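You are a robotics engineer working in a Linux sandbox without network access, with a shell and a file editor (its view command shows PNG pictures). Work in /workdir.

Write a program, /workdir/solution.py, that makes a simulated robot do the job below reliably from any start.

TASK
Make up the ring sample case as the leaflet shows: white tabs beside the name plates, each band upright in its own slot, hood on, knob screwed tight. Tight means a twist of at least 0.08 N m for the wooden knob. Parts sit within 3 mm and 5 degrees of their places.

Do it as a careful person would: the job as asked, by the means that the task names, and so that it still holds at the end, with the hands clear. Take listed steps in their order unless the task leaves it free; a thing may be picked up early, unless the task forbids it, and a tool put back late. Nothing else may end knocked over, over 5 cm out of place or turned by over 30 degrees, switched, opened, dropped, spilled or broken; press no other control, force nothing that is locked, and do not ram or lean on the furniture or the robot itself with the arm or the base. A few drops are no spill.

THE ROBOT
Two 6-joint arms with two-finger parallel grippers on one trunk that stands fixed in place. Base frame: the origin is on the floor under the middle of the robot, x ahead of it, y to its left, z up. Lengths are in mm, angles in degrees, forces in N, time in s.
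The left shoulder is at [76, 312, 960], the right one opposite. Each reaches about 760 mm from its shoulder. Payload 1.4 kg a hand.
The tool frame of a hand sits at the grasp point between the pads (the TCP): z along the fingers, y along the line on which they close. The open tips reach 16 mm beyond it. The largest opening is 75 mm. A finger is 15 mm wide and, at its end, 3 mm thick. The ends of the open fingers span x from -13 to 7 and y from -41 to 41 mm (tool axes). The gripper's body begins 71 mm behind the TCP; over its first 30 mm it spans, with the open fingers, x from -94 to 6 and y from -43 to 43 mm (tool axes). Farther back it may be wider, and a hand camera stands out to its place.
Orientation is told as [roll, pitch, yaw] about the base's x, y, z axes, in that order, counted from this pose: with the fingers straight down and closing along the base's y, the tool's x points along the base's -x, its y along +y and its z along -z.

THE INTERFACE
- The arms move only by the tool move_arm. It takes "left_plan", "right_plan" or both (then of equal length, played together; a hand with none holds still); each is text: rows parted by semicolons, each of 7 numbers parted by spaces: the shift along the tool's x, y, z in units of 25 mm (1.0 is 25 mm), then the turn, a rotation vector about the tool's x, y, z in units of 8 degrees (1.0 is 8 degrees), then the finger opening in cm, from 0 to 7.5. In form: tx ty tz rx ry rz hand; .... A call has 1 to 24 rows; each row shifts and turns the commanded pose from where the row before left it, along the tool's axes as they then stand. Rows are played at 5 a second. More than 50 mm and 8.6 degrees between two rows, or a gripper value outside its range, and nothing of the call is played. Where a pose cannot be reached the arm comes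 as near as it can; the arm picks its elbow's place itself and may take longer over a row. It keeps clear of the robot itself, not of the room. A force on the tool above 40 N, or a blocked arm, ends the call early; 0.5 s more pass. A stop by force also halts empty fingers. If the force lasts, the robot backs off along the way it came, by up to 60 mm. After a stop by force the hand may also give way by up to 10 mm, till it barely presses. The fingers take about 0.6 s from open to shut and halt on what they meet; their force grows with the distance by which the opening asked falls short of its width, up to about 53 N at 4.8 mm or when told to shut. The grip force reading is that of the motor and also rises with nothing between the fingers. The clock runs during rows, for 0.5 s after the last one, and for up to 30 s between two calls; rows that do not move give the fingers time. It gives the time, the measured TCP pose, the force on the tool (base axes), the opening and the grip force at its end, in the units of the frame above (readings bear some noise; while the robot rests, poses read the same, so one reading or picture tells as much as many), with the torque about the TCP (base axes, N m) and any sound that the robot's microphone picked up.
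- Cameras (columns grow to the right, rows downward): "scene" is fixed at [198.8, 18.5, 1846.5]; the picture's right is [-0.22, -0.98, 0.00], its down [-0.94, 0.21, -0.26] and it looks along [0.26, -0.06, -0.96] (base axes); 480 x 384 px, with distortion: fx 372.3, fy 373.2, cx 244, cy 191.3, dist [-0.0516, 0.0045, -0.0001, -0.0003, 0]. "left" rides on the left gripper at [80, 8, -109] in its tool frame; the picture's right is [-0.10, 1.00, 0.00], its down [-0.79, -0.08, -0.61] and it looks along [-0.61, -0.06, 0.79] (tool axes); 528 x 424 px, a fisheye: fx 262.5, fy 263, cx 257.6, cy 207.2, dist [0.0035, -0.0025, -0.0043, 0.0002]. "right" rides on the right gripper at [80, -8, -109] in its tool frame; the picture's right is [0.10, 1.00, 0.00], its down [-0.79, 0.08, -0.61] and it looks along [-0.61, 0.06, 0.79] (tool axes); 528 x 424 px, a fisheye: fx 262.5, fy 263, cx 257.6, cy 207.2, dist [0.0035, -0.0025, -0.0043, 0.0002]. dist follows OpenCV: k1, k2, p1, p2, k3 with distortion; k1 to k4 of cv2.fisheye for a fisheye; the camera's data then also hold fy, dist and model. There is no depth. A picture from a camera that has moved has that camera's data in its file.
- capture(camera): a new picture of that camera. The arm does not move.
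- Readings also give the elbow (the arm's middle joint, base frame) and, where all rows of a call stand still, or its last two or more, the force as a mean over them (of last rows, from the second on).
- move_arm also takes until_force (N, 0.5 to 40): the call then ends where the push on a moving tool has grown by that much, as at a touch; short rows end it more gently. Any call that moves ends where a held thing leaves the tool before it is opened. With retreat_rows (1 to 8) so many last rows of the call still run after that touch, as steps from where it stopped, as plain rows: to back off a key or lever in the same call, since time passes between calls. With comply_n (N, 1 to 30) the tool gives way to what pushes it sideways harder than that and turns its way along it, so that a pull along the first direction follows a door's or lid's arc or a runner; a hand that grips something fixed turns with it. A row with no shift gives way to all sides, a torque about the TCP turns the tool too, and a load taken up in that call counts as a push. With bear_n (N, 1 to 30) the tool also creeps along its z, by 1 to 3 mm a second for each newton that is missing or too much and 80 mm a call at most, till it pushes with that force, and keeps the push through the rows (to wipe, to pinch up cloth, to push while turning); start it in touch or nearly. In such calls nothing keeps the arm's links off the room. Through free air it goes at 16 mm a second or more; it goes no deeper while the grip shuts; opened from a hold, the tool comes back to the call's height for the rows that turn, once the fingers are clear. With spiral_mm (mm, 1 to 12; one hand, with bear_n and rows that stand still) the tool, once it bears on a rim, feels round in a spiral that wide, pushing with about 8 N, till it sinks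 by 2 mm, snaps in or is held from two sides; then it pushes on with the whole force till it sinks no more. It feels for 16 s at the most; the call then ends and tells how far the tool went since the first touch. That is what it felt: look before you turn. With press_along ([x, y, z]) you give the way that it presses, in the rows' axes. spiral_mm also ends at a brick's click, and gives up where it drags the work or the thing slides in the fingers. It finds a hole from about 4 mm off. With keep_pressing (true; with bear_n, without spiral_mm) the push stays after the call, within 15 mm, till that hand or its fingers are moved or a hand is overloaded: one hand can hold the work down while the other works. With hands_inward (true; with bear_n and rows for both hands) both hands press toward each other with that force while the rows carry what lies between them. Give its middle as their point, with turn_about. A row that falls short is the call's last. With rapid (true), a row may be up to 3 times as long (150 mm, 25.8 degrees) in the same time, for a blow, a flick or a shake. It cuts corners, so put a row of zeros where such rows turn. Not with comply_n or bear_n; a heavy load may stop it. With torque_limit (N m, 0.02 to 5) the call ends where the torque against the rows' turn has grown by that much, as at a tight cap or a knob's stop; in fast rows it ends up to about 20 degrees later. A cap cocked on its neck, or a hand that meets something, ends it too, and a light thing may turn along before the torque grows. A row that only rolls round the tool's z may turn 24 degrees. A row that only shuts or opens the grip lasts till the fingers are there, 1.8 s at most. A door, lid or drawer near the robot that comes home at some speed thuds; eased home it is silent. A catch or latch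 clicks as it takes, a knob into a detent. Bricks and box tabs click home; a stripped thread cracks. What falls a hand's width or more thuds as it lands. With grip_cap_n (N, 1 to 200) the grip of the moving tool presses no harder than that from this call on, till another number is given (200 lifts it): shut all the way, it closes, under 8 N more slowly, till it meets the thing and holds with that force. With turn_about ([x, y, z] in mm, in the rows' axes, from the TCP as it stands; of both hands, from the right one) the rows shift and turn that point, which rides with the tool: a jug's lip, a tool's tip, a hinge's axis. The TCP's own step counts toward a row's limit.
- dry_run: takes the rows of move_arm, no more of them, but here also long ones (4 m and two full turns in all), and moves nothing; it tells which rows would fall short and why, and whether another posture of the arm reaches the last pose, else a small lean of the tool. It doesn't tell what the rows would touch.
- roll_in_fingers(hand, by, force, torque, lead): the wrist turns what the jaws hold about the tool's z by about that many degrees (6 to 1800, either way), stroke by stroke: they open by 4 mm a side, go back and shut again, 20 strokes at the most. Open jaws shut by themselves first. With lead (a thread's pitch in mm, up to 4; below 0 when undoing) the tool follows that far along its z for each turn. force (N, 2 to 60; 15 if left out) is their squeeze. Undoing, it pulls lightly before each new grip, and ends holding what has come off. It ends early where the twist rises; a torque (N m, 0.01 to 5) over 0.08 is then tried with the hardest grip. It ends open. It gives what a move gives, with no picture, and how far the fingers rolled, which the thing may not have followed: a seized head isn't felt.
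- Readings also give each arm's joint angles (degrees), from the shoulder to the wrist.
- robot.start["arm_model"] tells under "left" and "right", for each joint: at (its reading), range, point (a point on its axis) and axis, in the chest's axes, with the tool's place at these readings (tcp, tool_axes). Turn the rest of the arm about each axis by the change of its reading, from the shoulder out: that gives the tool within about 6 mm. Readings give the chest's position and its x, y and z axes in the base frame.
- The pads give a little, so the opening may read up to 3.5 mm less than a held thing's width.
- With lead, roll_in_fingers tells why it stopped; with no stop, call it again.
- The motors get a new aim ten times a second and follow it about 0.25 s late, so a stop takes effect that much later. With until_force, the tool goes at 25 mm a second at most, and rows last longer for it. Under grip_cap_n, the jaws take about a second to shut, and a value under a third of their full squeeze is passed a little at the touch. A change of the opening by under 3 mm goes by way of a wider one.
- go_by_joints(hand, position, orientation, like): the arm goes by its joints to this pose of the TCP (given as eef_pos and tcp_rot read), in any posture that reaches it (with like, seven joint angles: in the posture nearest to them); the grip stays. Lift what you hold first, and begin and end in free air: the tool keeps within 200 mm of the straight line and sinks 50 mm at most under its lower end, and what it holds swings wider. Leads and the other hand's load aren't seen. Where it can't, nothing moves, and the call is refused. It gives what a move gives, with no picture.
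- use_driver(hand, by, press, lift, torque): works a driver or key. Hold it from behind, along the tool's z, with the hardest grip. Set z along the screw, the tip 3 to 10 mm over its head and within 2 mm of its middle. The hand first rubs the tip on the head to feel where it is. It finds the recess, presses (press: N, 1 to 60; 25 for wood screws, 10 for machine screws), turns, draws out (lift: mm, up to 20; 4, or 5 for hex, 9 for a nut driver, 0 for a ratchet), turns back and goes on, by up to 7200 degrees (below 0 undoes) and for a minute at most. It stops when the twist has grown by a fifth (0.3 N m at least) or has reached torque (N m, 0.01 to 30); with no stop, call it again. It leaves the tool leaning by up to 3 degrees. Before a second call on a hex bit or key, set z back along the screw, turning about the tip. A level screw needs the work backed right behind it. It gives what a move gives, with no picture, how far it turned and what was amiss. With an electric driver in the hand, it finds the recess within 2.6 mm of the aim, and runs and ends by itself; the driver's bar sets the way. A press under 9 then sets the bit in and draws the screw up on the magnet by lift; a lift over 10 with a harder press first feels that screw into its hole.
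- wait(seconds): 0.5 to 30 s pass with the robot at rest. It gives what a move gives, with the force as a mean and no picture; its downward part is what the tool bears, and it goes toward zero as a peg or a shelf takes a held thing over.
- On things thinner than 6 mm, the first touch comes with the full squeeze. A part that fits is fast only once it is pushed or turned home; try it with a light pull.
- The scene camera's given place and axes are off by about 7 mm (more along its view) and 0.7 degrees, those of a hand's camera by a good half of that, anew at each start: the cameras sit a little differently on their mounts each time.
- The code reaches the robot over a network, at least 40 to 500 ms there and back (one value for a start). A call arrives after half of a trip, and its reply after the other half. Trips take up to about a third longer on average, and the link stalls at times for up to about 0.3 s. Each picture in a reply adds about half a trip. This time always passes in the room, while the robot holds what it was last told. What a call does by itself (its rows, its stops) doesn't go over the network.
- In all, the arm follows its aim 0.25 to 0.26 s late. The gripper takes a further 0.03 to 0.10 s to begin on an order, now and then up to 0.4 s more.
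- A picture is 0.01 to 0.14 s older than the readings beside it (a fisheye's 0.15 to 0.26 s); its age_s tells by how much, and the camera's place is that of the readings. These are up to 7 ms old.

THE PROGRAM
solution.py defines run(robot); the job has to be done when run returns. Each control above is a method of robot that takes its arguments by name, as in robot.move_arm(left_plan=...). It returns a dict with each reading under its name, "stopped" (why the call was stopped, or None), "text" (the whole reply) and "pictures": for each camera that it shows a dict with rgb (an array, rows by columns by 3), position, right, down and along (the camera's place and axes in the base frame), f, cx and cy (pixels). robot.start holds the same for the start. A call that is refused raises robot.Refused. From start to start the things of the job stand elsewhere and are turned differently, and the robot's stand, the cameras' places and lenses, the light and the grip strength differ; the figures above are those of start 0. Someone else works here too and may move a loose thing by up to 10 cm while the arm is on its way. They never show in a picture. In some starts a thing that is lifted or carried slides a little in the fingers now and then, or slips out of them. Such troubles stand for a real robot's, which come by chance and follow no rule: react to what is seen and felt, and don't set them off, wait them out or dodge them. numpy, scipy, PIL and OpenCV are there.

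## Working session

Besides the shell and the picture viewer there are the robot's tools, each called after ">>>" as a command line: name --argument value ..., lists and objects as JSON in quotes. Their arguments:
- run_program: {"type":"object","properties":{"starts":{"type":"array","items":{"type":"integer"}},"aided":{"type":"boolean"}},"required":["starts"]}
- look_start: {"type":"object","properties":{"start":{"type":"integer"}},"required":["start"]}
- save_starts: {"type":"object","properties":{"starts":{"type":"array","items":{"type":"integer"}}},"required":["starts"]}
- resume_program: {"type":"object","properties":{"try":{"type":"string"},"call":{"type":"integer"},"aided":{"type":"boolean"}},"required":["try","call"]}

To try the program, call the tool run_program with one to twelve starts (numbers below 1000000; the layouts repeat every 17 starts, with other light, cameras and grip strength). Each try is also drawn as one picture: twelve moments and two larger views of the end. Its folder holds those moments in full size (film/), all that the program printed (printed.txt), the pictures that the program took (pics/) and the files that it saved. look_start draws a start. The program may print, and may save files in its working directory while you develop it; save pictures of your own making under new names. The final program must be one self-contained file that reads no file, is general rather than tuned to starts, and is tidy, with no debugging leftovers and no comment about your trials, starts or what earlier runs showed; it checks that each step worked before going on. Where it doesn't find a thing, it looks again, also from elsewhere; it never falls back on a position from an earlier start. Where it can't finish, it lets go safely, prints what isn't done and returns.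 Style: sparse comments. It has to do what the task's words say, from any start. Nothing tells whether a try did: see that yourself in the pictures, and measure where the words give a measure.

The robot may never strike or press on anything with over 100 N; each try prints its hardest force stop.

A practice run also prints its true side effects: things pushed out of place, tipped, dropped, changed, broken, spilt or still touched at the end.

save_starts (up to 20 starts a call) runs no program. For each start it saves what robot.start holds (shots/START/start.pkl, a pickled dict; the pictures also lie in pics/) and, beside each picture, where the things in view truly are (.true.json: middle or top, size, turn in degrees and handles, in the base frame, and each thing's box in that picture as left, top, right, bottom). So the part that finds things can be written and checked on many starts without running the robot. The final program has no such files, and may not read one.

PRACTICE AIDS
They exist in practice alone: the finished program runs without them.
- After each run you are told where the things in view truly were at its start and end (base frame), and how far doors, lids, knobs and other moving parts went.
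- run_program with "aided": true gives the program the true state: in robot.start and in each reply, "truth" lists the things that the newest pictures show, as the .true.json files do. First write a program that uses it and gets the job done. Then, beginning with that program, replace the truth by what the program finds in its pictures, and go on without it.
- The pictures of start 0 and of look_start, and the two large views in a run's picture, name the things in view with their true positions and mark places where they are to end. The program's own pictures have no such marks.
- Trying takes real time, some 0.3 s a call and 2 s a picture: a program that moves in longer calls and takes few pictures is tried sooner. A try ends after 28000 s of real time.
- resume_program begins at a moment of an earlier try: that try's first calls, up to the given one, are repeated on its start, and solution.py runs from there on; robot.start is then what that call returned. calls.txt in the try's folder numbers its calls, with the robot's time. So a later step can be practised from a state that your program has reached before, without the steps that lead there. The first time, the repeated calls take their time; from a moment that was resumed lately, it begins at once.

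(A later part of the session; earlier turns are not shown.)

>>> run_program --starts '[17,18,19,20,21,22]' --aided true

```text
start 17: the program ran to its end; ended at 66 s after 43 calls; force stops 0; side effects: none; picture: runs/005_start17/film.png
truly, at the start (base frame, mm): wooden case base middle [467.0, 6.0, 750.0], turned -86.0 degrees; blue velvet bar middle [401.0, 269.0, 750.0], turned -102.0 degrees; rose gold name plate middle [579.0, -316.0, 760.0], turned -91.0 degrees; medium rose gold band middle [601.0, 366.0, 756.0], turned -100.0 degrees; wide rose gold band middle [539.0, 259.0, 756.0], turned -100.0 degrees; red velvet bar middle [342.0, 375.0, 750.0], turned -89.0 degrees; yellow gold name plate middle [581.0, -220.0, 760.0], turned -91.0 degrees; medium yellow gold band middle [550.0, 316.0, 756.0], turned -100.0 degrees; wide yellow gold band middle [518.0, 380.0, 756.0], turned -100.0 degrees; green velvet bar middle [750.0, 341.0, 750.0], turned 106.0 degrees; white gold name plate middle [580.0, -268.0, 760.0], turned -91.0 degrees; medium white gold band middle [498.0, 266.0, 756.0], turned -100.0 degrees; wide white gold band middle [591.0, 309.0, 756.0], turned -100.0 degrees; clear hood middle [430.0, -240.0, 768.0], turned -104.0 degrees; wooden knob middle [560.0, -156.0, 752.0], turned -70.0 degrees; pink box middle [408.0, -510.0, 752.0], turned -96.0 degrees
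truly, at the end (base frame, mm): wooden case base middle [467.0, 6.0, 750.0], turned -86.0 degrees; blue velvet bar middle [401.0, 269.0, 750.0], turned -102.0 degrees; rose gold name plate middle [579.0, -316.0, 760.0], turned -91.0 degrees; narrow rose gold band middle [508.0, 323.0, 756.0], turned -100.0 degrees; medium rose gold band middle [601.0, 366.0, 756.0], turned -100.0 degrees; wide rose gold band middle [539.0, 259.0, 756.0], turned -100.0 degrees; red velvet bar middle [342.0, 375.0, 750.0], turned -89.0 degrees; yellow gold name plate middle [581.0, -220.0, 760.0], turned -91.0 degrees; narrow yellow gold band middle [581.0, 252.0, 756.0], turned -100.0 degrees; medium yellow gold band middle [550.0, 316.0, 756.0], turned -100.0 degrees; wide yellow gold band middle [518.0, 380.0, 756.0], turned -100.0 degrees; green velvet bar middle [750.0, 341.0, 750.0], turned 106.0 degrees; white gold name plate middle [580.0, -268.0, 760.0], turned -91.0 degrees; narrow white gold band middle [560.0, 373.0, 756.0], turned -100.0 degrees; medium white gold band middle [498.0, 266.0, 756.0], turned -100.0 degrees; wide white gold band middle [591.0, 309.0, 756.0], turned -100.0 degrees

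start 18: the program ran to its end; ended at 73 s after 44 calls; force stops 0; side effects: none; picture: runs/005_start18/film.png
truly, at the start (base frame, mm): wooden case base middle [486.0, -14.0, 750.0], turned -80.0 degrees; blue velvet bar middle [372.0, 229.0, 750.0], turned 73.0 degrees; rose gold name plate middle [571.0, -374.0, 760.0], turned -86.0 degrees; medium rose gold band middle [576.0, 259.0, 756.0], turned -89.0 degrees; wide rose gold band middle [536.0, 143.0, 756.0], turned -89.0 degrees; red velvet bar middle [279.0, 161.0, 750.0], turned 90.0 degrees; yellow gold name plate middle [565.0, -278.0, 760.0], turned -86.0 degrees; narrow yellow gold band middle [578.0, 143.0, 756.0], turned -89.0 degrees; medium yellow gold band middle [535.0, 201.0, 756.0], turned -89.0 degrees; wide yellow gold band middle [492.0, 258.0, 756.0], turned -89.0 degrees; green velvet bar middle [714.0, 243.0, 750.0], turned 136.0 degrees; white gold name plate middle [568.0, -326.0, 760.0], turned -86.0 degrees; medium white gold band middle [494.0, 142.0, 756.0], turned -89.0 degrees; wide white gold band middle [577.0, 201.0, 756.0], turned -89.0 degrees; clear hood middle [388.0, -296.0, 768.0], turned -74.0 degrees; wooden knob middle [556.0, -173.0, 752.0], turned 130.0 degrees
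truly, at the end (base frame, mm): wooden case base middle [486.0, -14.0, 750.0], turned -80.0 degrees; blue velvet bar middle [372.0, 229.0, 750.0], turned 73.0 degrees; rose gold name plate middle [571.0, -374.0, 760.0], turned -86.0 degrees; narrow rose gold band middle [493.0, 200.0, 756.0], turned -89.0 degrees; medium rose gold band middle [576.0, 259.0, 756.0], turned -89.0 degrees; wide rose gold band middle [536.0, 143.0, 756.0], turned -89.0 degrees; red velvet bar middle [279.0, 161.0, 750.0], turned 90.0 degrees; yellow gold name plate middle [565.0, -278.0, 760.0], turned -86.0 degrees; narrow yellow gold band middle [578.0, 143.0, 756.0], turned -89.0 degrees; medium yellow gold band middle [535.0, 201.0, 756.0], turned -89.0 degrees; wide yellow gold band middle [492.0, 258.0, 756.0], turned -89.0 degrees; green velvet bar middle [714.0, 243.0, 750.0], turned 136.0 degrees; white gold name plate middle [568.0, -326.0, 760.0], turned -86.0 degrees; narrow white gold band middle [534.0, 259.0, 756.0], turned -89.0 degrees; medium white gold band middle [494.0, 142.0, 756.0], turned -89.0 degrees; wide white gold band middle [577.0, 201.0, 756.0], turned -89.0 degrees

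start 19: the program ran to its end; ended at 60 s after 43 calls; force stops 0; side effects: none; picture: runs/005_start19/film.png
truly, at the start (base frame, mm): wooden case base middle [279.0, 8.0, 750.0], turned 178.0 degrees; blue velvet bar middle [244.0, 193.0, 750.0], turned -86.0 degrees; rose gold name plate middle [450.0, -237.0, 760.0], turned -74.0 degrees; narrow rose gold band middle [406.0, 245.0, 756.0], turned -96.0 degrees; medium rose gold band middle [496.0, 294.0, 756.0], turned -96.0 degrees; wide rose gold band middle [442.0, 183.0, 756.0], turned -96.0 degrees; red velvet bar middle [299.0, 351.0, 750.0], turned -77.0 degrees; yellow gold name plate middle [424.0, -145.0, 760.0], turned -74.0 degrees; medium yellow gold band middle [448.0, 241.0, 756.0], turned -96.0 degrees; wide yellow gold band middle [412.0, 303.0, 756.0], turned -96.0 degrees; green velvet bar middle [323.0, 176.0, 750.0], turned -89.0 degrees; white gold name plate middle [437.0, -191.0, 760.0], turned -74.0 degrees; medium white gold band middle [400.0, 188.0, 756.0], turned -96.0 degrees; wide white gold band middle [490.0, 236.0, 756.0], turned -96.0 degrees; clear hood middle [264.0, -227.0, 768.0], turned -82.0 degrees; wooden knob middle [453.0, -20.0, 752.0], turned -72.0 degrees
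truly, at the end (base frame, mm): wooden case base middle [279.0, 8.0, 750.0], turned 178.0 degrees; blue velvet bar middle [244.0, 193.0, 750.0], turned -86.0 degrees; rose gold name plate middle [450.0, -237.0, 760.0], turned -74.0 degrees; medium rose gold band middle [496.0, 294.0, 756.0], turned -96.0 degrees; wide rose gold band middle [442.0, 183.0, 756.0], turned -96.0 degrees; red velvet bar middle [299.0, 351.0, 750.0], turned -77.0 degrees; yellow gold name plate middle [424.0, -145.0, 760.0], turned -74.0 degrees; medium yellow gold band middle [448.0, 241.0, 756.0], turned -96.0 degrees; wide yellow gold band middle [412.0, 303.0, 756.0], turned -96.0 degrees; green velvet bar middle [323.0, 176.0, 750.0], turned -89.0 degrees; white gold name plate middle [437.0, -191.0, 760.0], turned -74.0 degrees; medium white gold band middle [400.0, 188.0, 756.0], turned -96.0 degrees; wide white gold band middle [490.0, 236.0, 756.0], turned -96.0 degrees; clear hood middle [264.0, -227.0, 768.0], turned -82.0 degrees; wooden knob middle [453.0, -20.0, 752.0], turned -72.0 degrees; pink box middle [258.0, -560.0, 752.0], turned -96.0 degrees

start 20: the program ran to its end; ended at 69 s after 43 calls; force stops 0; side effects: none; picture: runs/005_start20/film.png
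truly, at the start (base frame, mm): wooden case base middle [498.0, -17.0, 750.0], turned 1.0 degrees; blue velvet bar middle [489.0, 358.0, 750.0], turned 4.0 degrees; rose gold name plate middle [548.0, -378.0, 760.0], turned -95.0 degrees; narrow rose gold band middle [514.0, 205.0, 756.0], turned -94.0 degrees; medium rose gold band middle [602.0, 256.0, 756.0], turned -94.0 degrees; wide rose gold band middle [551.0, 144.0, 756.0], turned -94.0 degrees; red velvet bar middle [366.0, 266.0, 750.0], turned 24.0 degrees; yellow gold name plate middle [557.0, -282.0, 760.0], turned -95.0 degrees; medium yellow gold band middle [556.0, 202.0, 756.0], turned -94.0 degrees; wide yellow gold band middle [518.0, 263.0, 756.0], turned -94.0 degrees; green velvet bar middle [325.0, 147.0, 750.0], turned 37.0 degrees; white gold name plate middle [553.0, -330.0, 760.0], turned -95.0 degrees; medium white gold band middle [509.0, 147.0, 756.0], turned -94.0 degrees; wide white gold band middle [598.0, 199.0, 756.0], turned -94.0 degrees; clear hood middle [387.0, -234.0, 768.0], turned 160.0 degrees; wooden knob middle [568.0, -140.0, 752.0], turned 89.0 degrees
truly, at the end (base frame, mm): wooden case base middle [498.0, -17.0, 750.0], turned 1.0 degrees; blue velvet bar middle [489.0, 358.0, 750.0], turned 4.0 degrees; rose gold name plate middle [548.0, -378.0, 760.0], turned -95.0 degrees; narrow rose gold band middle [514.0, 205.0, 756.0], turned -94.0 degrees; medium rose gold band middle [602.0, 256.0, 756.0], turned -94.0 degrees; wide rose gold band middle [551.0, 144.0, 756.0], turned -94.0 degrees; red velvet bar middle [366.0, 266.0, 750.0], turned 24.0 degrees; yellow gold name plate middle [557.0, -282.0, 760.0], turned -95.0 degrees; narrow yellow gold band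 middle [593.0, 141.0, 756.0], turned -94.0 degrees; medium yellow gold band middle [556.0, 202.0, 756.0], turned -94.0 degrees; wide yellow gold band middle [518.0, 263.0, 756.0], turned -94.0 degrees; green velvet bar middle [325.0, 147.0, 750.0], turned 37.0 degrees; white gold name plate middle [553.0, -330.0, 760.0], turned -95.0 degrees; narrow white gold band middle [560.0, 260.0, 756.0], turned -94.0 degrees; medium white gold band middle [509.0, 147.0, 756.0], turned -94.0 degrees; wide white gold band middle [598.0, 199.0, 756.0], turned -94.0 degrees

start 21: the program ran to its end; ended at 59 s after 43 calls; force stops 0; side effects: none; picture: runs/005_start21/film.png
truly, at the start (base frame, mm): wooden case base middle [474.0, 16.0, 750.0], turned 180.0 degrees; blue velvet bar middle [435.0, 196.0, 750.0], turned 100.0 degrees; rose gold name plate middle [565.0, -328.0, 760.0], turned -118.0 degrees; medium rose gold band middle [646.0, 285.0, 756.0], turned -106.0 degrees; wide rose gold band middle [574.0, 184.0, 756.0], turned -106.0 degrees; red velvet bar middle [356.0, 223.0, 750.0], turned 90.0 degrees; yellow gold name plate middle [611.0, -244.0, 760.0], turned -118.0 degrees; medium yellow gold band middle [590.0, 240.0, 756.0], turned -106.0 degrees; wide yellow gold band middle [565.0, 308.0, 756.0], turned -106.0 degrees; green velvet bar middle [397.0, 423.0, 750.0], turned 24.0 degrees; white gold name plate middle [588.0, -286.0, 760.0], turned -118.0 degrees; medium white gold band middle [534.0, 196.0, 756.0], turned -106.0 degrees; wide white gold band middle [630.0, 229.0, 756.0], turned -106.0 degrees; clear hood middle [435.0, -312.0, 768.0], turned 83.0 degrees; wooden knob middle [434.0, -163.0, 752.0], turned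 112.0 degrees; slotted strip middle [588.0, -286.0, 747.0], turned -118.0 degrees
truly, at the end (base frame, mm): wooden case base middle [474.0, 16.0, 750.0], turned 180.0 degrees; blue velvet bar middle [435.0, 196.0, 750.0], turned 100.0 degrees; rose gold name plate middle [565.0, -328.0, 760.0], turned -118.0 degrees; wide rose gold band middle [574.0, 184.0, 756.0], turned -106.0 degrees; red velvet bar middle [356.0, 223.0, 750.0], turned 90.0 degrees; yellow gold name plate middle [611.0, -244.0, 760.0], turned -118.0 degrees; green velvet bar middle [397.0, 423.0, 750.0], turned 24.0 degrees; white gold name plate middle [588.0, -286.0, 760.0], turned -118.0 degrees; medium white gold band middle [534.0, 196.0, 756.0], turned -106.0 degrees; wide white gold band middle [630.0, 229.0, 756.0], turned -106.0 degrees; clear hood middle [435.0, -312.0, 768.0], turned 83.0 degrees; wooden knob middle [434.0, -163.0, 752.0], turned 112.0 degrees; pink box middle [408.0, -510.0, 752.0], turned -96.0 degrees; teal box middle [498.0, -490.0, 752.0], turned -87.0 degrees; mailer left inner wall middle [437.0, -637.0, 741.0], turned to 0.0 degrees (shut 90.0, open 0.0); mailer left front ear middle [364.0, -699.0, 741.0], turned to -0.0 degrees (shut 90.0, open 0.0)
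truly, parts that move: mailer left inner wall turns from 90 (shut) to 0 (open) degrees: 0 at the start, 0 to 0 on the way, 0 at the end; mailer left front ear turns from 90 (shut) to 0 (open) degrees: -0 at the start, -0 to -0 on the way, -0 at the end

start 22: the program ran to its end; ended at 59 s after 43 calls; force stops 0; side effects: none; picture: runs/005_start22/film.png
truly, at the start (base frame, mm): wooden case base middle [351.0, 24.0, 750.0], turned 156.0 degrees; blue velvet bar middle [296.0, 236.0, 750.0], turned -84.0 degrees; rose gold name plate middle [562.0, -208.0, 760.0], turned -86.0 degrees; narrow rose gold band middle [455.0, 241.0, 756.0], turned -87.0 degrees; medium rose gold band middle [536.0, 303.0, 756.0], turned -87.0 degrees; wide rose gold band middle [500.0, 185.0, 756.0], turned -87.0 degrees; red velvet bar middle [544.0, 377.0, 750.0], turned 165.0 degrees; yellow gold name plate middle [555.0, -112.0, 760.0], turned -86.0 degrees; narrow yellow gold band middle [542.0, 188.0, 756.0], turned -87.0 degrees; medium yellow gold band middle [497.0, 243.0, 756.0], turned -87.0 degrees; wide yellow gold band middle [452.0, 299.0, 756.0], turned -87.0 degrees; green velvet bar middle [390.0, 296.0, 750.0], turned -79.0 degrees; white gold name plate middle [559.0, -160.0, 760.0], turned -86.0 degrees; narrow white gold band middle [494.0, 301.0, 756.0], turned -87.0 degrees; medium white gold band middle [458.0, 183.0, 756.0], turned -87.0 degrees; wide white gold band middle [539.0, 245.0, 756.0], turned -87.0 degrees
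truly, at the end (base frame, mm): wooden case base middle [351.0, 24.0, 750.0], turned 156.0 degrees; blue velvet bar middle [296.0, 236.0, 750.0], turned -84.0 degrees; rose gold name plate middle [562.0, -208.0, 760.0], turned -86.0 degrees; narrow rose gold band middle [455.0, 241.0, 756.0], turned -87.0 degrees; medium rose gold band middle [536.0, 303.0, 756.0], turned -87.0 degrees; wide rose gold band middle [500.0, 185.0, 756.0], turned -87.0 degrees; red velvet bar middle [544.0, 377.0, 750.0], turned 165.0 degrees; yellow gold name plate middle [555.0, -112.0, 760.0], turned -86.0 degrees; narrow yellow gold band middle [542.0, 188.0, 756.0], turned -87.0 degrees; medium yellow gold band middle [497.0, 243.0, 756.0], turned -87.0 degrees; wide yellow gold band middle [452.0, 299.0, 756.0], turned -87.0 degrees; green velvet bar middle [390.0, 296.0, 750.0], turned -79.0 degrees; white gold name plate middle [559.0, -160.0, 760.0], turned -86.0 degrees; narrow white gold band middle [494.0, 301.0, 756.0], turned -87.0 degrees; medium white gold band middle [458.0, 183.0, 756.0], turned -87.0 degrees; wide white gold band middle [539.0, 245.0, 756.0], turned -87.0 degrees
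```

>>> run_program --starts '[23,24,25,26,27,28,29,30,31,32,33]' --aided true

```text
start 23: the program ran to its end; ended at 71 s after 43 calls; force stops 0; side effects: none; picture: runs/006_start23/film.png
truly, at the start (base frame, mm): wooden case base middle [360.0, 136.0, 750.0], turned 178.0 degrees; blue velvet bar middle [295.0, 299.0, 750.0], turned -48.0 degrees; rose gold name plate middle [498.0, -161.0, 760.0], turned -77.0 degrees; narrow rose gold band middle [420.0, 382.0, 756.0], turned -88.0 degrees; medium rose gold band middle [501.0, 443.0, 756.0], turned -88.0 degrees; wide rose gold band middle [464.0, 326.0, 756.0], turned -88.0 degrees; red velvet bar middle [251.0, 445.0, 750.0], turned -123.0 degrees; yellow gold name plate middle [477.0, -68.0, 760.0], turned -77.0 degrees; medium yellow gold band middle [461.0, 384.0, 756.0], turned -88.0 degrees; wide yellow gold band middle [417.0, 440.0, 756.0], turned -88.0 degrees; green velvet bar middle [411.0, 538.0, 750.0], turned 163.0 degrees; white gold name plate middle [488.0, -114.0, 760.0], turned -77.0 degrees; narrow white gold band middle [459.0, 442.0, 756.0], turned -88.0 degrees; medium white gold band middle [422.0, 324.0, 756.0], turned -88.0 degrees; wide white gold band middle [503.0, 385.0, 756.0], turned -88.0 degrees; clear hood middle [304.0, -139.0, 768.0], turned -81.0 degrees
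truly, at the end (base frame, mm): wooden case base middle [360.0, 136.0, 750.0], turned 178.0 degrees; blue velvet bar middle [295.0, 299.0, 750.0], turned -48.0 degrees; rose gold name plate middle [498.0, -161.0, 760.0], turned -77.0 degrees; narrow rose gold band middle [420.0, 382.0, 756.0], turned -88.0 degrees; medium rose gold band middle [501.0, 443.0, 756.0], turned -88.0 degrees; wide rose gold band middle [464.0, 326.0, 756.0], turned -88.0 degrees; red velvet bar middle [251.0, 445.0, 750.0], turned -123.0 degrees; yellow gold name plate middle [477.0, -68.0, 760.0], turned -77.0 degrees; narrow yellow gold band middle [506.0, 327.0, 756.0], turned -88.0 degrees; medium yellow gold band middle [461.0, 384.0, 756.0], turned -88.0 degrees; wide yellow gold band middle [417.0, 440.0, 756.0], turned -88.0 degrees; green velvet bar middle [411.0, 538.0, 750.0], turned 163.0 degrees; white gold name plate middle [488.0, -114.0, 760.0], turned -77.0 degrees; narrow white gold band middle [459.0, 442.0, 756.0], turned -88.0 degrees; medium white gold band middle [422.0, 324.0, 756.0], turned -88.0 degrees; wide white gold band middle [503.0, 385.0, 756.0], turned -88.0 degrees
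truly, parts that move: mailer left inner wall turns from 90 (shut) to 0 (open) degrees: 0 at the start, 0 to 0 on the way, 0 at the end

start 24: the program ran to its end; ended at 59 s after 43 calls; force stops 0; side effects: none; picture: runs/006_start24/film.png
truly, at the start (base frame, mm): wooden case base middle [306.0, 49.0, 750.0], turned -102.0 degrees; blue velvet bar middle [275.0, 284.0, 750.0], turned -106.0 degrees; rose gold name plate middle [501.0, -269.0, 760.0], turned -74.0 degrees; narrow rose gold band middle [381.0, 268.0, 756.0], turned -80.0 degrees; medium rose gold band middle [454.0, 340.0, 756.0], turned -80.0 degrees; wide rose gold band middle [432.0, 219.0, 756.0], turned -80.0 degrees; red velvet bar middle [198.0, 277.0, 750.0], turned 83.0 degrees; yellow gold name plate middle [473.0, -177.0, 760.0], turned -74.0 degrees; narrow yellow gold band middle [474.0, 226.0, 756.0], turned -80.0 degrees; medium yellow gold band middle [422.0, 276.0, 756.0], turned -80.0 degrees; wide yellow gold band middle [371.0, 326.0, 756.0], turned -80.0 degrees; green velvet bar middle [248.0, 389.0, 750.0], turned 3.0 degrees; white gold name plate middle [487.0, -223.0, 760.0], turned -74.0 degrees; narrow white gold band middle [412.0, 333.0, 756.0], turned -80.0 degrees; medium white gold band middle [391.0, 211.0, 756.0], turned -80.0 degrees; wide white gold band middle [464.0, 283.0, 756.0], turned -80.0 degrees
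truly, at the end (base frame, mm): wooden case base middle [306.0, 49.0, 750.0], turned -102.0 degrees; blue velvet bar middle [275.0, 284.0, 750.0], turned -106.0 degrees; rose gold name plate middle [501.0, -269.0, 760.0], turned -74.0 degrees; narrow rose gold band middle [381.0, 268.0, 756.0], turned -80.0 degrees; medium rose gold band middle [454.0, 340.0, 756.0], turned -80.0 degrees; wide rose gold band middle [432.0, 219.0, 756.0], turned -80.0 degrees; red velvet bar middle [198.0, 277.0, 750.0], turned 83.0 degrees; yellow gold name plate middle [473.0, -177.0, 760.0], turned -74.0 degrees; narrow yellow gold band middle [474.0, 226.0, 756.0], turned -80.0 degrees; medium yellow gold band middle [422.0, 276.0, 756.0], turned -80.0 degrees; wide yellow gold band middle [371.0, 326.0, 756.0], turned -80.0 degrees; green velvet bar middle [248.0, 389.0, 750.0], turned 3.0 degrees; white gold name plate middle [487.0, -223.0, 760.0], turned -74.0 degrees; narrow white gold band middle [412.0, 333.0, 756.0], turned -80.0 degrees; medium white gold band middle [391.0, 211.0, 756.0], turned -80.0 degrees; wide white gold band middle [464.0, 283.0, 756.0], turned -80.0 degrees

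start 25: the program ran to its end; ended at 58 s after 43 calls; force stops 0; side effects: none; picture: runs/006_start25/film.png
truly, at the start (base frame, mm): wooden case base middle [395.0, 105.0, 750.0], turned 74.0 degrees; blue velvet bar middle [383.0, 442.0, 750.0], turned -88.0 degrees; rose gold name plate middle [525.0, -198.0, 760.0], turned -94.0 degrees; medium rose gold band middle [571.0, 421.0, 756.0], turned -86.0 degrees; wide rose gold band middle [537.0, 302.0, 756.0], turned -86.0 degrees; red velvet bar middle [297.0, 443.0, 750.0], turned 72.0 degrees; yellow gold name plate middle [532.0, -102.0, 760.0], turned -94.0 degrees; medium yellow gold band middle [533.0, 360.0, 756.0], turned -86.0 degrees; wide yellow gold band middle [487.0, 415.0, 756.0], turned -86.0 degrees; green velvet bar middle [381.0, 302.0, 750.0], turned -96.0 degrees; white gold name plate middle [528.0, -150.0, 760.0], turned -94.0 degrees; medium white gold band middle [495.0, 299.0, 756.0], turned -86.0 degrees; wide white gold band middle [575.0, 363.0, 756.0], turned -86.0 degrees; clear hood middle [367.0, -161.0, 768.0], turned 83.0 degrees; wooden knob middle [548.0, 22.0, 752.0], turned 18.0 degrees; slotted strip middle [528.0, -150.0, 747.0], turned -94.0 degrees
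truly, at the end (base frame, mm): wooden case base middle [395.0, 105.0, 750.0], turned 74.0 degrees; blue velvet bar middle [383.0, 442.0, 750.0], turned -88.0 degrees; rose gold name plate middle [525.0, -198.0, 760.0], turned -94.0 degrees; wide rose gold band middle [537.0, 302.0, 756.0], turned -86.0 degrees; red velvet bar middle [297.0, 443.0, 750.0], turned 72.0 degrees; yellow gold name plate middle [532.0, -102.0, 760.0], turned -94.0 degrees; wide yellow gold band middle [487.0, 415.0, 756.0], turned -86.0 degrees; green velvet bar middle [381.0, 302.0, 750.0], turned -96.0 degrees; white gold name plate middle [528.0, -150.0, 760.0], turned -94.0 degrees; medium white gold band middle [495.0, 299.0, 756.0], turned -86.0 degrees; wide white gold band middle [575.0, 363.0, 756.0], turned -86.0 degrees; clear hood middle [367.0, -161.0, 768.0], turned 83.0 degrees; wooden knob middle [548.0, 22.0, 752.0], turned 18.0 degrees; pink box middle [358.0, -410.0, 752.0], turned -96.0 degrees; mailer left front ear middle [314.0, -599.0, 741.0], turned to -0.0 degrees (shut 90.0, open 0.0); mailer left inner wall middle [387.0, -537.0, 741.0], turned to 0.0 degrees (shut 90.0, open 0.0)
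truly, parts that move: mailer left front ear turns from 90 (shut) to 0 (open) degrees: -0 at the start, -0 to -0 on the way, -0 at the end; mailer left inner wall turns from 90 (shut) to 0 (open) degrees: 0 at the start, 0 to 0 on the way, 0 at the end

start 26: the program ran to its end; ended at 80 s after 43 calls; force stops 0; side effects: none; picture: runs/006_start26/film.png
truly, at the start (base frame, mm): wooden case base middle [393.0, -49.0, 750.0], turned -167.0 degrees; blue velvet bar middle [412.0, 232.0, 750.0], turned 46.0 degrees; rose gold name plate middle [553.0, -383.0, 760.0], turned -79.0 degrees; narrow rose gold band middle [510.0, 165.0, 756.0], turned -82.0 degrees; medium rose gold band middle [584.0, 235.0, 756.0], turned -82.0 degrees; wide rose gold band middle [560.0, 114.0, 756.0], turned -82.0 degrees; red velvet bar middle [366.0, 99.0, 750.0], turned -4.0 degrees; yellow gold name plate middle [535.0, -288.0, 760.0], turned -79.0 degrees; medium yellow gold band middle [551.0, 171.0, 756.0], turned -82.0 degrees; wide yellow gold band middle [501.0, 223.0, 756.0], turned -82.0 degrees; green velvet bar middle [443.0, 425.0, 750.0], turned -56.0 degrees; white gold name plate middle [544.0, -336.0, 760.0], turned -79.0 degrees; narrow white gold band middle [543.0, 229.0, 756.0], turned -82.0 degrees; medium white gold band middle [518.0, 108.0, 756.0], turned -82.0 degrees; wide white gold band middle [593.0, 178.0, 756.0], turned -82.0 degrees; clear hood middle [397.0, -296.0, 768.0], turned -85.0 degrees
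truly, at the end (base frame, mm): wooden case base middle [393.0, -49.0, 750.0], turned -167.0 degrees; blue velvet bar middle [412.0, 232.0, 750.0], turned 46.0 degrees; rose gold name plate middle [553.0, -383.0, 760.0], turned -79.0 degrees; wide rose gold band middle [560.0, 114.0, 756.0], turned -82.0 degrees; red velvet bar middle [366.0, 99.0, 750.0], turned -4.0 degrees; yellow gold name plate middle [535.0, -288.0, 760.0], turned -79.0 degrees; medium yellow gold band middle [551.0, 171.0, 756.0], turned -82.0 degrees; wide yellow gold band middle [501.0, 223.0, 756.0], turned -82.0 degrees; green velvet bar middle [443.0, 425.0, 750.0], turned -56.0 degrees; white gold name plate middle [544.0, -336.0, 760.0], turned -79.0 degrees; medium white gold band middle [518.0, 108.0, 756.0], turned -82.0 degrees; wide white gold band middle [593.0, 178.0, 756.0], turned -82.0 degrees; clear hood middle [397.0, -296.0, 768.0], turned -85.0 degrees; wooden knob middle [601.0, 31.0, 752.0], turned 137.0 degrees; pink box middle [358.0, -560.0, 752.0], turned -96.0 degrees; teal box middle [448.0, -540.0, 752.0], turned -87.0 degrees

start 27: the program ran to its end; ended at 77 s after 43 calls; force stops 0; side effects: none; picture: runs/006_start27/film.png
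truly, at the start (base frame, mm): wooden case base middle [408.0, -3.0, 750.0], turned 162.0 degrees; blue velvet bar middle [361.0, 175.0, 750.0], turned 172.0 degrees; rose gold name plate middle [608.0, -277.0, 760.0], turned -92.0 degrees; medium rose gold band middle [589.0, 316.0, 756.0], turned -86.0 degrees; wide rose gold band middle [555.0, 197.0, 756.0], turned -86.0 degrees; red velvet bar middle [326.0, 300.0, 750.0], turned 57.0 degrees; yellow gold name plate middle [612.0, -181.0, 760.0], turned -92.0 degrees; medium yellow gold band middle [551.0, 255.0, 756.0], turned -86.0 degrees; wide yellow gold band middle [505.0, 310.0, 756.0], turned -86.0 degrees; green velvet bar middle [567.0, -65.0, 750.0], turned 94.0 degrees; white gold name plate middle [610.0, -229.0, 760.0], turned -92.0 degrees; medium white gold band middle [513.0, 194.0, 756.0], turned -86.0 degrees; wide white gold band middle [593.0, 258.0, 756.0], turned -86.0 degrees; clear hood middle [380.0, -282.0, 768.0], turned -107.0 degrees; wooden knob middle [523.0, -214.0, 752.0], turned -154.0 degrees; slotted strip middle [610.0, -229.0, 747.0], turned -92.0 degrees
truly, at the end (base frame, mm): wooden case base middle [408.0, -3.0, 750.0], turned 162.0 degrees; blue velvet bar middle [361.0, 175.0, 750.0], turned 172.0 degrees; rose gold name plate middle [608.0, -277.0, 760.0], turned -92.0 degrees; narrow rose gold band middle [509.0, 252.0, 756.0], turned -86.0 degrees; medium rose gold band middle [589.0, 316.0, 756.0], turned -86.0 degrees; wide rose gold band middle [555.0, 197.0, 756.0], turned -86.0 degrees; red velvet bar middle [326.0, 300.0, 750.0], turned 57.0 degrees; yellow gold name plate middle [612.0, -181.0, 760.0], turned -92.0 degrees; narrow yellow gold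 band middle [597.0, 200.0, 756.0], turned -86.0 degrees; medium yellow gold band middle [551.0, 255.0, 756.0], turned -86.0 degrees; wide yellow gold band middle [505.0, 310.0, 756.0], turned -86.0 degrees; green velvet bar middle [567.0, -65.0, 750.0], turned 94.0 degrees; white gold name plate middle [610.0, -229.0, 760.0], turned -92.0 degrees; narrow white gold band middle [547.0, 313.0, 756.0], turned -86.0 degrees; medium white gold band middle [513.0, 194.0, 756.0], turned -86.0 degrees; wide white gold band middle [593.0, 258.0, 756.0], turned -86.0 degrees

start 28: the program ran to its end; ended at 69 s after 43 calls; force stops 0; side effects: none; picture: runs/006_start28/film.png
truly, at the start (base frame, mm): wooden case base middle [417.0, 71.0, 750.0], turned -99.0 degrees; blue velvet bar middle [373.0, 305.0, 750.0], turned -90.0 degrees; rose gold name plate middle [542.0, -231.0, 760.0], turned -104.0 degrees; medium rose gold band middle [586.0, 347.0, 756.0], turned -88.0 degrees; wide rose gold band middle [548.0, 230.0, 756.0], turned -88.0 degrees; red velvet bar middle [313.0, 266.0, 750.0], turned -88.0 degrees; yellow gold name plate middle [565.0, -138.0, 760.0], turned -104.0 degrees; medium yellow gold band middle [546.0, 287.0, 756.0], turned -88.0 degrees; wide yellow gold band middle [502.0, 344.0, 756.0], turned -88.0 degrees; green velvet bar middle [430.0, 288.0, 750.0], turned 95.0 degrees; white gold name plate middle [554.0, -184.0, 760.0], turned -104.0 degrees; medium white gold band middle [506.0, 228.0, 756.0], turned -88.0 degrees; wide white gold band middle [588.0, 289.0, 756.0], turned -88.0 degrees; clear hood middle [393.0, -207.0, 768.0], turned -108.0 degrees; wooden knob middle [556.0, 76.0, 752.0], turned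 126.0 degrees; slotted strip middle [554.0, -184.0, 747.0], turned -104.0 degrees
truly, at the end (base frame, mm): wooden case base middle [417.0, 71.0, 750.0], turned -99.0 degrees; blue velvet bar middle [373.0, 305.0, 750.0], turned -90.0 degrees; rose gold name plate middle [542.0, -231.0, 760.0], turned -104.0 degrees; narrow rose gold band middle [504.0, 286.0, 756.0], turned -88.0 degrees; medium rose gold band middle [586.0, 347.0, 756.0], turned -88.0 degrees; wide rose gold band middle [548.0, 230.0, 756.0], turned -88.0 degrees; red velvet bar middle [313.0, 266.0, 750.0], turned -88.0 degrees; yellow gold name plate middle [565.0, -138.0, 760.0], turned -104.0 degrees; narrow yellow gold band middle [590.0, 231.0, 756.0], turned -88.0 degrees; medium yellow gold band middle [546.0, 287.0, 756.0], turned -88.0 degrees; wide yellow gold band middle [502.0, 344.0, 756.0], turned -88.0 degrees; green velvet bar middle [430.0, 288.0, 750.0], turned 95.0 degrees; white gold name plate middle [554.0, -184.0, 760.0], turned -104.0 degrees; narrow white gold band middle [544.0, 345.0, 756.0], turned -88.0 degrees; medium white gold band middle [506.0, 228.0, 756.0], turned -88.0 degrees; wide white gold band middle [588.0, 289.0, 756.0], turned -88.0 degrees

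start 29: the program ran to its end; ended at 71 s after 43 calls; force stops 0; side effects: none; picture: runs/006_start29/film.png
truly, at the start (base frame, mm): wooden case base middle [440.0, -23.0, 750.0], turned 164.0 degrees; blue velvet bar middle [331.0, 240.0, 750.0], turned -90.0 degrees; rose gold name plate middle [479.0, -332.0, 760.0], turned -124.0 degrees; narrow rose gold band middle [400.0, 241.0, 756.0], turned -96.0 degrees; medium rose gold band middle [490.0, 290.0, 756.0], turned -96.0 degrees; wide rose gold band middle [436.0, 179.0, 756.0], turned -96.0 degrees; red velvet bar middle [259.0, 176.0, 750.0], turned 95.0 degrees; yellow gold name plate middle [533.0, -253.0, 760.0], turned -124.0 degrees; medium yellow gold band middle [442.0, 236.0, 756.0], turned -96.0 degrees; wide yellow gold band middle [406.0, 298.0, 756.0], turned -96.0 degrees; green velvet bar middle [250.0, 31.0, 750.0], turned -85.0 degrees; white gold name plate middle [506.0, -292.0, 760.0], turned -124.0 degrees; narrow white gold band middle [448.0, 294.0, 756.0], turned -96.0 degrees; medium white gold band middle [395.0, 183.0, 756.0], turned -96.0 degrees; wide white gold band middle [484.0, 232.0, 756.0], turned -96.0 degrees; clear hood middle [303.0, -300.0, 768.0], turned -95.0 degrees
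truly, at the end (base frame, mm): wooden case base middle [440.0, -23.0, 750.0], turned 164.0 degrees; blue velvet bar middle [331.0, 240.0, 750.0], turned -90.0 degrees; rose gold name plate middle [479.0, -332.0, 760.0], turned -124.0 degrees; narrow rose gold band middle [400.0, 241.0, 756.0], turned -96.0 degrees; medium rose gold band middle [490.0, 290.0, 756.0], turned -96.0 degrees; wide rose gold band middle [436.0, 179.0, 756.0], turned -96.0 degrees; red velvet bar middle [259.0, 176.0, 750.0], turned 95.0 degrees; yellow gold name plate middle [533.0, -253.0, 760.0], turned -124.0 degrees; narrow yellow gold band middle [478.0, 174.0, 756.0], turned -96.0 degrees; medium yellow gold band middle [442.0, 236.0, 756.0], turned -96.0 degrees; wide yellow gold band middle [406.0, 298.0, 756.0], turned -96.0 degrees; green velvet bar middle [250.0, 31.0, 750.0], turned -85.0 degrees; white gold name plate middle [506.0, -292.0, 760.0], turned -124.0 degrees; narrow white gold band middle [448.0, 294.0, 756.0], turned -96.0 degrees; medium white gold band middle [395.0, 183.0, 756.0], turned -96.0 degrees; wide white gold band middle [484.0, 232.0, 756.0], turned -96.0 degrees

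start 30: the program ran to its end; ended at 60 s after 43 calls; force stops 0; side effects: none; picture: runs/006_start30/film.png
truly, at the start (base frame, mm): wooden case base middle [438.0, -14.0, 750.0], turned -89.0 degrees; blue velvet bar middle [376.0, 375.0, 750.0], turned 10.0 degrees; rose gold name plate middle [459.0, -357.0, 760.0], turned -105.0 degrees; medium rose gold band middle [522.0, 254.0, 756.0], turned -87.0 degrees; wide rose gold band middle [485.0, 136.0, 756.0], turned -87.0 degrees; red velvet bar middle [275.0, 245.0, 750.0], turned 156.0 degrees; yellow gold name plate middle [484.0, -264.0, 760.0], turned -105.0 degrees; medium yellow gold band middle [482.0, 194.0, 756.0], turned -87.0 degrees; wide yellow gold band middle [438.0, 250.0, 756.0], turned -87.0 degrees; green velvet bar middle [378.0, 209.0, 750.0], turned -95.0 degrees; white gold name plate middle [472.0, -310.0, 760.0], turned -105.0 degrees; medium white gold band middle [443.0, 134.0, 756.0], turned -87.0 degrees; wide white gold band middle [524.0, 196.0, 756.0], turned -87.0 degrees; clear hood middle [338.0, -255.0, 768.0], turned -89.0 degrees; wooden knob middle [461.0, -161.0, 752.0], turned 13.0 degrees; slotted strip middle [472.0, -310.0, 747.0], turned -105.0 degrees
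truly, at the end (base frame, mm): wooden case base middle [438.0, -14.0, 750.0], turned -89.0 degrees; blue velvet bar middle [376.0, 375.0, 750.0], turned 10.0 degrees; rose gold name plate middle [459.0, -357.0, 760.0], turned -105.0 degrees; narrow rose gold band middle [440.0, 192.0, 756.0], turned -87.0 degrees; medium rose gold band middle [522.0, 254.0, 756.0], turned -87.0 degrees; wide rose gold band middle [485.0, 136.0, 756.0], turned -87.0 degrees; red velvet bar middle [275.0, 245.0, 750.0], turned 156.0 degrees; yellow gold name plate middle [484.0, -264.0, 760.0], turned -105.0 degrees; narrow yellow gold band middle [527.0, 138.0, 756.0], turned -87.0 degrees; medium yellow gold band middle [482.0, 194.0, 756.0], turned -87.0 degrees; wide yellow gold band middle [438.0, 250.0, 756.0], turned -87.0 degrees; green velvet bar middle [378.0, 209.0, 750.0], turned -95.0 degrees; white gold name plate middle [472.0, -310.0, 760.0], turned -105.0 degrees; medium white gold band middle [443.0, 134.0, 756.0], turned -87.0 degrees; wide white gold band middle [524.0, 196.0, 756.0], turned -87.0 degrees; clear hood middle [338.0, -255.0, 768.0], turned -89.0 degrees

start 31: the program ran to its end; ended at 68 s after 43 calls; force stops 0; side effects: none; picture: runs/006_start31/film.png
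truly, at the start (base frame, mm): wooden case base middle [401.0, -3.0, 750.0], turned -180.0 degrees; blue velvet bar middle [258.0, 62.0, 750.0], turned 88.0 degrees; rose gold name plate middle [480.0, -310.0, 760.0], turned -86.0 degrees; narrow rose gold band middle [415.0, 236.0, 756.0], turned -92.0 degrees; medium rose gold band middle [501.0, 290.0, 756.0], turned -92.0 degrees; wide rose gold band middle [455.0, 176.0, 756.0], turned -92.0 degrees; red velvet bar middle [249.0, 348.0, 750.0], turned -176.0 degrees; yellow gold name plate middle [472.0, -215.0, 760.0], turned -86.0 degrees; medium yellow gold band middle [457.0, 234.0, 756.0], turned -92.0 degrees; wide yellow gold band middle [417.0, 294.0, 756.0], turned -92.0 degrees; green velvet bar middle [317.0, 241.0, 750.0], turned -90.0 degrees; white gold name plate middle [476.0, -262.0, 760.0], turned -86.0 degrees; medium white gold band middle [413.0, 178.0, 756.0], turned -92.0 degrees; wide white gold band middle [499.0, 232.0, 756.0], turned -92.0 degrees; clear hood middle [293.0, -314.0, 768.0], turned -75.0 degrees; wooden knob middle [468.0, -140.0, 752.0], turned -146.0 degrees
truly, at the end (base frame, mm): wooden case base middle [401.0, -3.0, 750.0], turned -180.0 degrees; blue velvet bar middle [258.0, 62.0, 750.0], turned 88.0 degrees; rose gold name plate middle [480.0, -310.0, 760.0], turned -86.0 degrees; narrow rose gold band middle [415.0, 236.0, 756.0], turned -92.0 degrees; medium rose gold band middle [501.0, 290.0, 756.0], turned -92.0 degrees; wide rose gold band middle [455.0, 176.0, 756.0], turned -92.0 degrees; red velvet bar middle [249.0, 348.0, 750.0], turned -176.0 degrees; yellow gold name plate middle [472.0, -215.0, 760.0], turned -86.0 degrees; medium yellow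 gold band middle [457.0, 234.0, 756.0], turned -92.0 degrees; wide yellow gold band middle [417.0, 294.0, 756.0], turned -92.0 degrees; green velvet bar middle [317.0, 241.0, 750.0], turned -90.0 degrees; white gold name plate middle [476.0, -262.0, 760.0], turned -86.0 degrees; narrow white gold band middle [459.0, 292.0, 756.0], turned -92.0 degrees; medium white gold band middle [413.0, 178.0, 756.0], turned -92.0 degrees; wide white gold band middle [499.0, 232.0, 756.0], turned -92.0 degrees; clear hood middle [293.0, -314.0, 768.0], turned -75.0 degrees

start 32: the program ran to its end; ended at 75 s after 43 calls; force stops 0; side effects: none; picture: runs/006_start32/film.png
truly, at the start (base frame, mm): wooden case base middle [359.0, -68.0, 750.0], turned 146.0 degrees; blue velvet bar middle [523.0, -73.0, 750.0], turned 89.0 degrees; rose gold name plate middle [490.0, -411.0, 760.0], turned -117.0 degrees; narrow rose gold band middle [454.0, 176.0, 756.0], turned -92.0 degrees; medium rose gold band middle [540.0, 230.0, 756.0], turned -92.0 degrees; wide rose gold band middle [493.0, 116.0, 756.0], turned -92.0 degrees; red velvet bar middle [304.0, 259.0, 750.0], turned 167.0 degrees; yellow gold name plate middle [534.0, -326.0, 760.0], turned -117.0 degrees; medium yellow gold band middle [496.0, 174.0, 756.0], turned -92.0 degrees; wide yellow gold band middle [456.0, 234.0, 756.0], turned -92.0 degrees; green velvet bar middle [379.0, 140.0, 750.0], turned -94.0 degrees; white gold name plate middle [512.0, -368.0, 760.0], turned -117.0 degrees; narrow white gold band middle [498.0, 232.0, 756.0], turned -92.0 degrees; medium white gold band middle [451.0, 118.0, 756.0], turned -92.0 degrees; wide white gold band middle [538.0, 173.0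, 756.0], turned -92.0 degrees; clear hood middle [339.0, -305.0, 768.0], turned -90.0 degrees
truly, at the end (base frame, mm): wooden case base middle [359.0, -68.0, 750.0], turned 146.0 degrees; blue velvet bar middle [523.0, -73.0, 750.0], turned 89.0 degrees; rose gold name plate middle [490.0, -411.0, 760.0], turned -117.0 degrees; wide rose gold band middle [493.0, 116.0, 756.0], turned -92.0 degrees; red velvet bar middle [304.0, 259.0, 750.0], turned 167.0 degrees; yellow gold name plate middle [534.0, -326.0, 760.0], turned -117.0 degrees; medium yellow gold band middle [496.0, 174.0, 756.0], turned -92.0 degrees; wide yellow gold band middle [456.0, 234.0, 756.0], turned -92.0 degrees; green velvet bar middle [379.0, 140.0, 750.0], turned -94.0 degrees; white gold name plate middle [512.0, -368.0, 760.0], turned -117.0 degrees; medium white gold band middle [451.0, 118.0, 756.0], turned -92.0 degrees; wide white gold band middle [538.0, 173.0, 756.0], turned -92.0 degrees; clear hood middle [339.0, -305.0, 768.0], turned -90.0 degrees; wooden knob middle [459.0, -261.0, 752.0], turned -80.0 degrees; pink box middle [308.0, -610.0, 752.0], turned -96.0 degrees; teal box middle [398.0, -590.0, 752.0], turned -87.0 degrees

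start 33: the program ran to its end; ended at 64 s after 43 calls; force stops 0; side effects: none; picture: runs/006_start33/film.png
truly, at the start (base frame, mm): wooden case base middle [451.0, 38.0, 750.0], turned -6.0 degrees; blue velvet bar middle [338.0, 395.0, 750.0], turned 107.0 degrees; rose gold name plate middle [495.0, -318.0, 760.0], turned -84.0 degrees; narrow rose gold band middle [448.0, 248.0, 756.0], turned -88.0 degrees; medium rose gold band middle [530.0, 309.0, 756.0], turned -88.0 degrees; wide rose gold band middle [492.0, 191.0, 756.0], turned -88.0 degrees; red velvet bar middle [239.0, 240.0, 750.0], turned 95.0 degrees; yellow gold name plate middle [485.0, -223.0, 760.0], turned -84.0 degrees; medium yellow gold band middle [490.0, 249.0, 756.0], turned -88.0 degrees; wide yellow gold band middle [446.0, 306.0, 756.0], turned -88.0 degrees; green velvet bar middle [335.0, 211.0, 750.0], turned 150.0 degrees; white gold name plate middle [490.0, -270.0, 760.0], turned -84.0 degrees; medium white gold band middle [450.0, 190.0, 756.0], turned -88.0 degrees; wide white gold band middle [532.0, 251.0, 756.0], turned -88.0 degrees; clear hood middle [342.0, -238.0, 768.0], turned -84.0 degrees; wooden knob middle [467.0, -137.0, 752.0], turned -104.0 degrees
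truly, at the end (base frame, mm): wooden case base middle [451.0, 38.0, 750.0], turned -6.0 degrees; blue velvet bar middle [338.0, 395.0, 750.0], turned 107.0 degrees; rose gold name plate middle [495.0, -318.0, 760.0], turned -84.0 degrees; narrow rose gold band middle [448.0, 248.0, 756.0], turned -88.0 degrees; medium rose gold band middle [530.0, 309.0, 756.0], turned -88.0 degrees; wide rose gold band middle [492.0, 191.0, 756.0], turned -88.0 degrees; red velvet bar middle [239.0, 240.0, 750.0], turned 95.0 degrees; yellow gold name plate middle [485.0, -223.0, 760.0], turned -84.0 degrees; narrow yellow gold band middle [534.0, 193.0, 756.0], turned -88.0 degrees; medium yellow gold band middle [490.0, 249.0, 756.0], turned -88.0 degrees; wide yellow gold band middle [446.0, 306.0, 756.0], turned -88.0 degrees; green velvet bar middle [335.0, 211.0, 750.0], turned 150.0 degrees; white gold name plate middle [490.0, -270.0, 760.0], turned -84.0 degrees; narrow white gold band middle [488.0, 307.0, 756.0], turned -88.0 degrees; medium white gold band middle [450.0, 190.0, 756.0], turned -88.0 degrees; wide white gold band middle [532.0, 251.0, 756.0], turned -88.0 degrees
```

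```bash
cd /workdir; cat > dev/layouts.py <<'E'
import pickle,glob,json,re,numpy as np,cv2
LAY={}
for d in sorted(glob.glob('runs/00[3456]_start*')):
    s=int(d.split('start')[1])%17
    T=LAY.setdefault(s,{})
    for e in pickle.load(open(d+'/log.pkl','rb')):
        for t in e.get('truth') or []:
            if t['name'] in T and np.abs(np.array(T[t['name']]['centre'])-t['centre']).max()>2: print('moved',d,t['name'],T[t['name']]['centre'],t['centre'])
            T.setdefault(t['name'],t)
for s,T in LAY.items():
    if 'black drying rack' not in T:
        m=T['medium yellow gold band']; T['black drying rack']=dict(name='black drying rack',centre=m['centre'][:2]+[747],yaw=m['yaw'],size=[164,112,14])
json.dump(LAY,open('dev/layouts.json','w'))
ims=[]
for s in range(17):
    T=LAY[s]; im=np.full((300,400,3),255,np.uint8)
    P=lambda p:(int(200-p[1]*0.3),int(295-p[0]*0.3))
    for y in (300,-300):
        cv2.circle(im,P((60,y)),4,(0,0,0),-1); cv2.circle(im,P((60,y)),int(520*.3),(220,220,220),1)
    for n,t in T.items():
        if 'mailer' in n: continue
        a=np.radians(t['yaw']);u=np.array([np.cos(a),np.sin(a)]);v=np.array([-u[1],u[0]]);c=np.array(t['centre'][:2]);sx,sy=t['size'][0]/2,t['size'][2 if 'band' in n else 1]/2
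        col={'blu':(255,0,0),'red':(0,0,255),'gre':(0,160,0),'woo':(0,100,180),'cle':(200,200,0)}.get(n[:3],(0,0,0))
        cv2.polylines(im,[np.array([P(c+u*sx*i+v*sy*j) for i,j in((1,1),(1,-1),(-1,-1),(-1,1))])],True,col,1)
        if 'bar' in n or 'case' in n: cv2.circle(im,P(c-u*sx*.85),3,col,-1)
    cv2.putText(im,str(s),(3,15),0,.6,(0,0,255),2); ims.append(im)
    print(s,[(k[:8],T[k]['centre'][:2],T[k]['yaw']) for k in ('leaflet','black drying rack','wooden knob') if k in T])
ims+= [ims[0]*0]*3
cv2.imwrite('dev/a.png',np.vstack([np.hstack(ims[i:i+4]) for i in range(0,20,4)]))
E
python3 dev/layouts.py
```

```text
0 [('leaflet', [744.0, -18.0], -86.0), ('black dr', [550.0, 316.0], -100.0), ('wooden k', [560.0, -156.0], -70.0)]
1 [('black dr', [535.0, 201.0], -89.0), ('wooden k', [556.0, -173.0], 130.0)]
2 [('black dr', [448.0, 241.0], -96.0), ('wooden k', [453.0, -20.0], -72.0)]
3 [('black dr', [556.0, 202.0], -94.0), ('wooden k', [568.0, -140.0], 89.0)]
4 [('leaflet', [803.0, 22.0], -95.0), ('black dr', [590.0, 240.0], -106.0), ('wooden k', [434.0, -163.0], 112.0)]
5 [('black dr', [497.0, 243.0], -87.0)]
6 [('black dr', [461.0, 384.0], -88.0), ('wooden k', [507.0, 19.0], -134.0)]
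7 [('black dr', [422.0, 276.0], -80.0)]
8 [('leaflet', [735.0, 74.0], -84.0), ('black dr', [533.0, 360.0], -86.0), ('wooden k', [548.0, 22.0], 18.0)]
9 [('black dr', [551.0, 171.0], -82.0), ('wooden k', [601.0, 31.0], 137.0)]
10 [('black dr', [551.0, 255.0], -86.0), ('wooden k', [523.0, -214.0], -154.0)]
11 [('black dr', [546.0, 287.0], -88.0), ('wooden k', [556.0, 76.0], 126.0)]
12 [('black dr', [442.0, 236.0], -96.0)]
13 [('black dr', [482.0, 194.0], -87.0), ('wooden k', [461.0, -161.0], 13.0)]
14 [('black dr', [457.0, 234.0], -92.0), ('wooden k', [468.0, -140.0], -146.0)]
15 [('leaflet', [707.0, -86.0], -98.0), ('black dr', [496.0, 174.0], -92.0), ('wooden k', [459.0, -261.0], -80.0)]
16 [('black dr', [490.0, 249.0], -88.0), ('wooden k', [467.0, -137.0], -104.0)]
```

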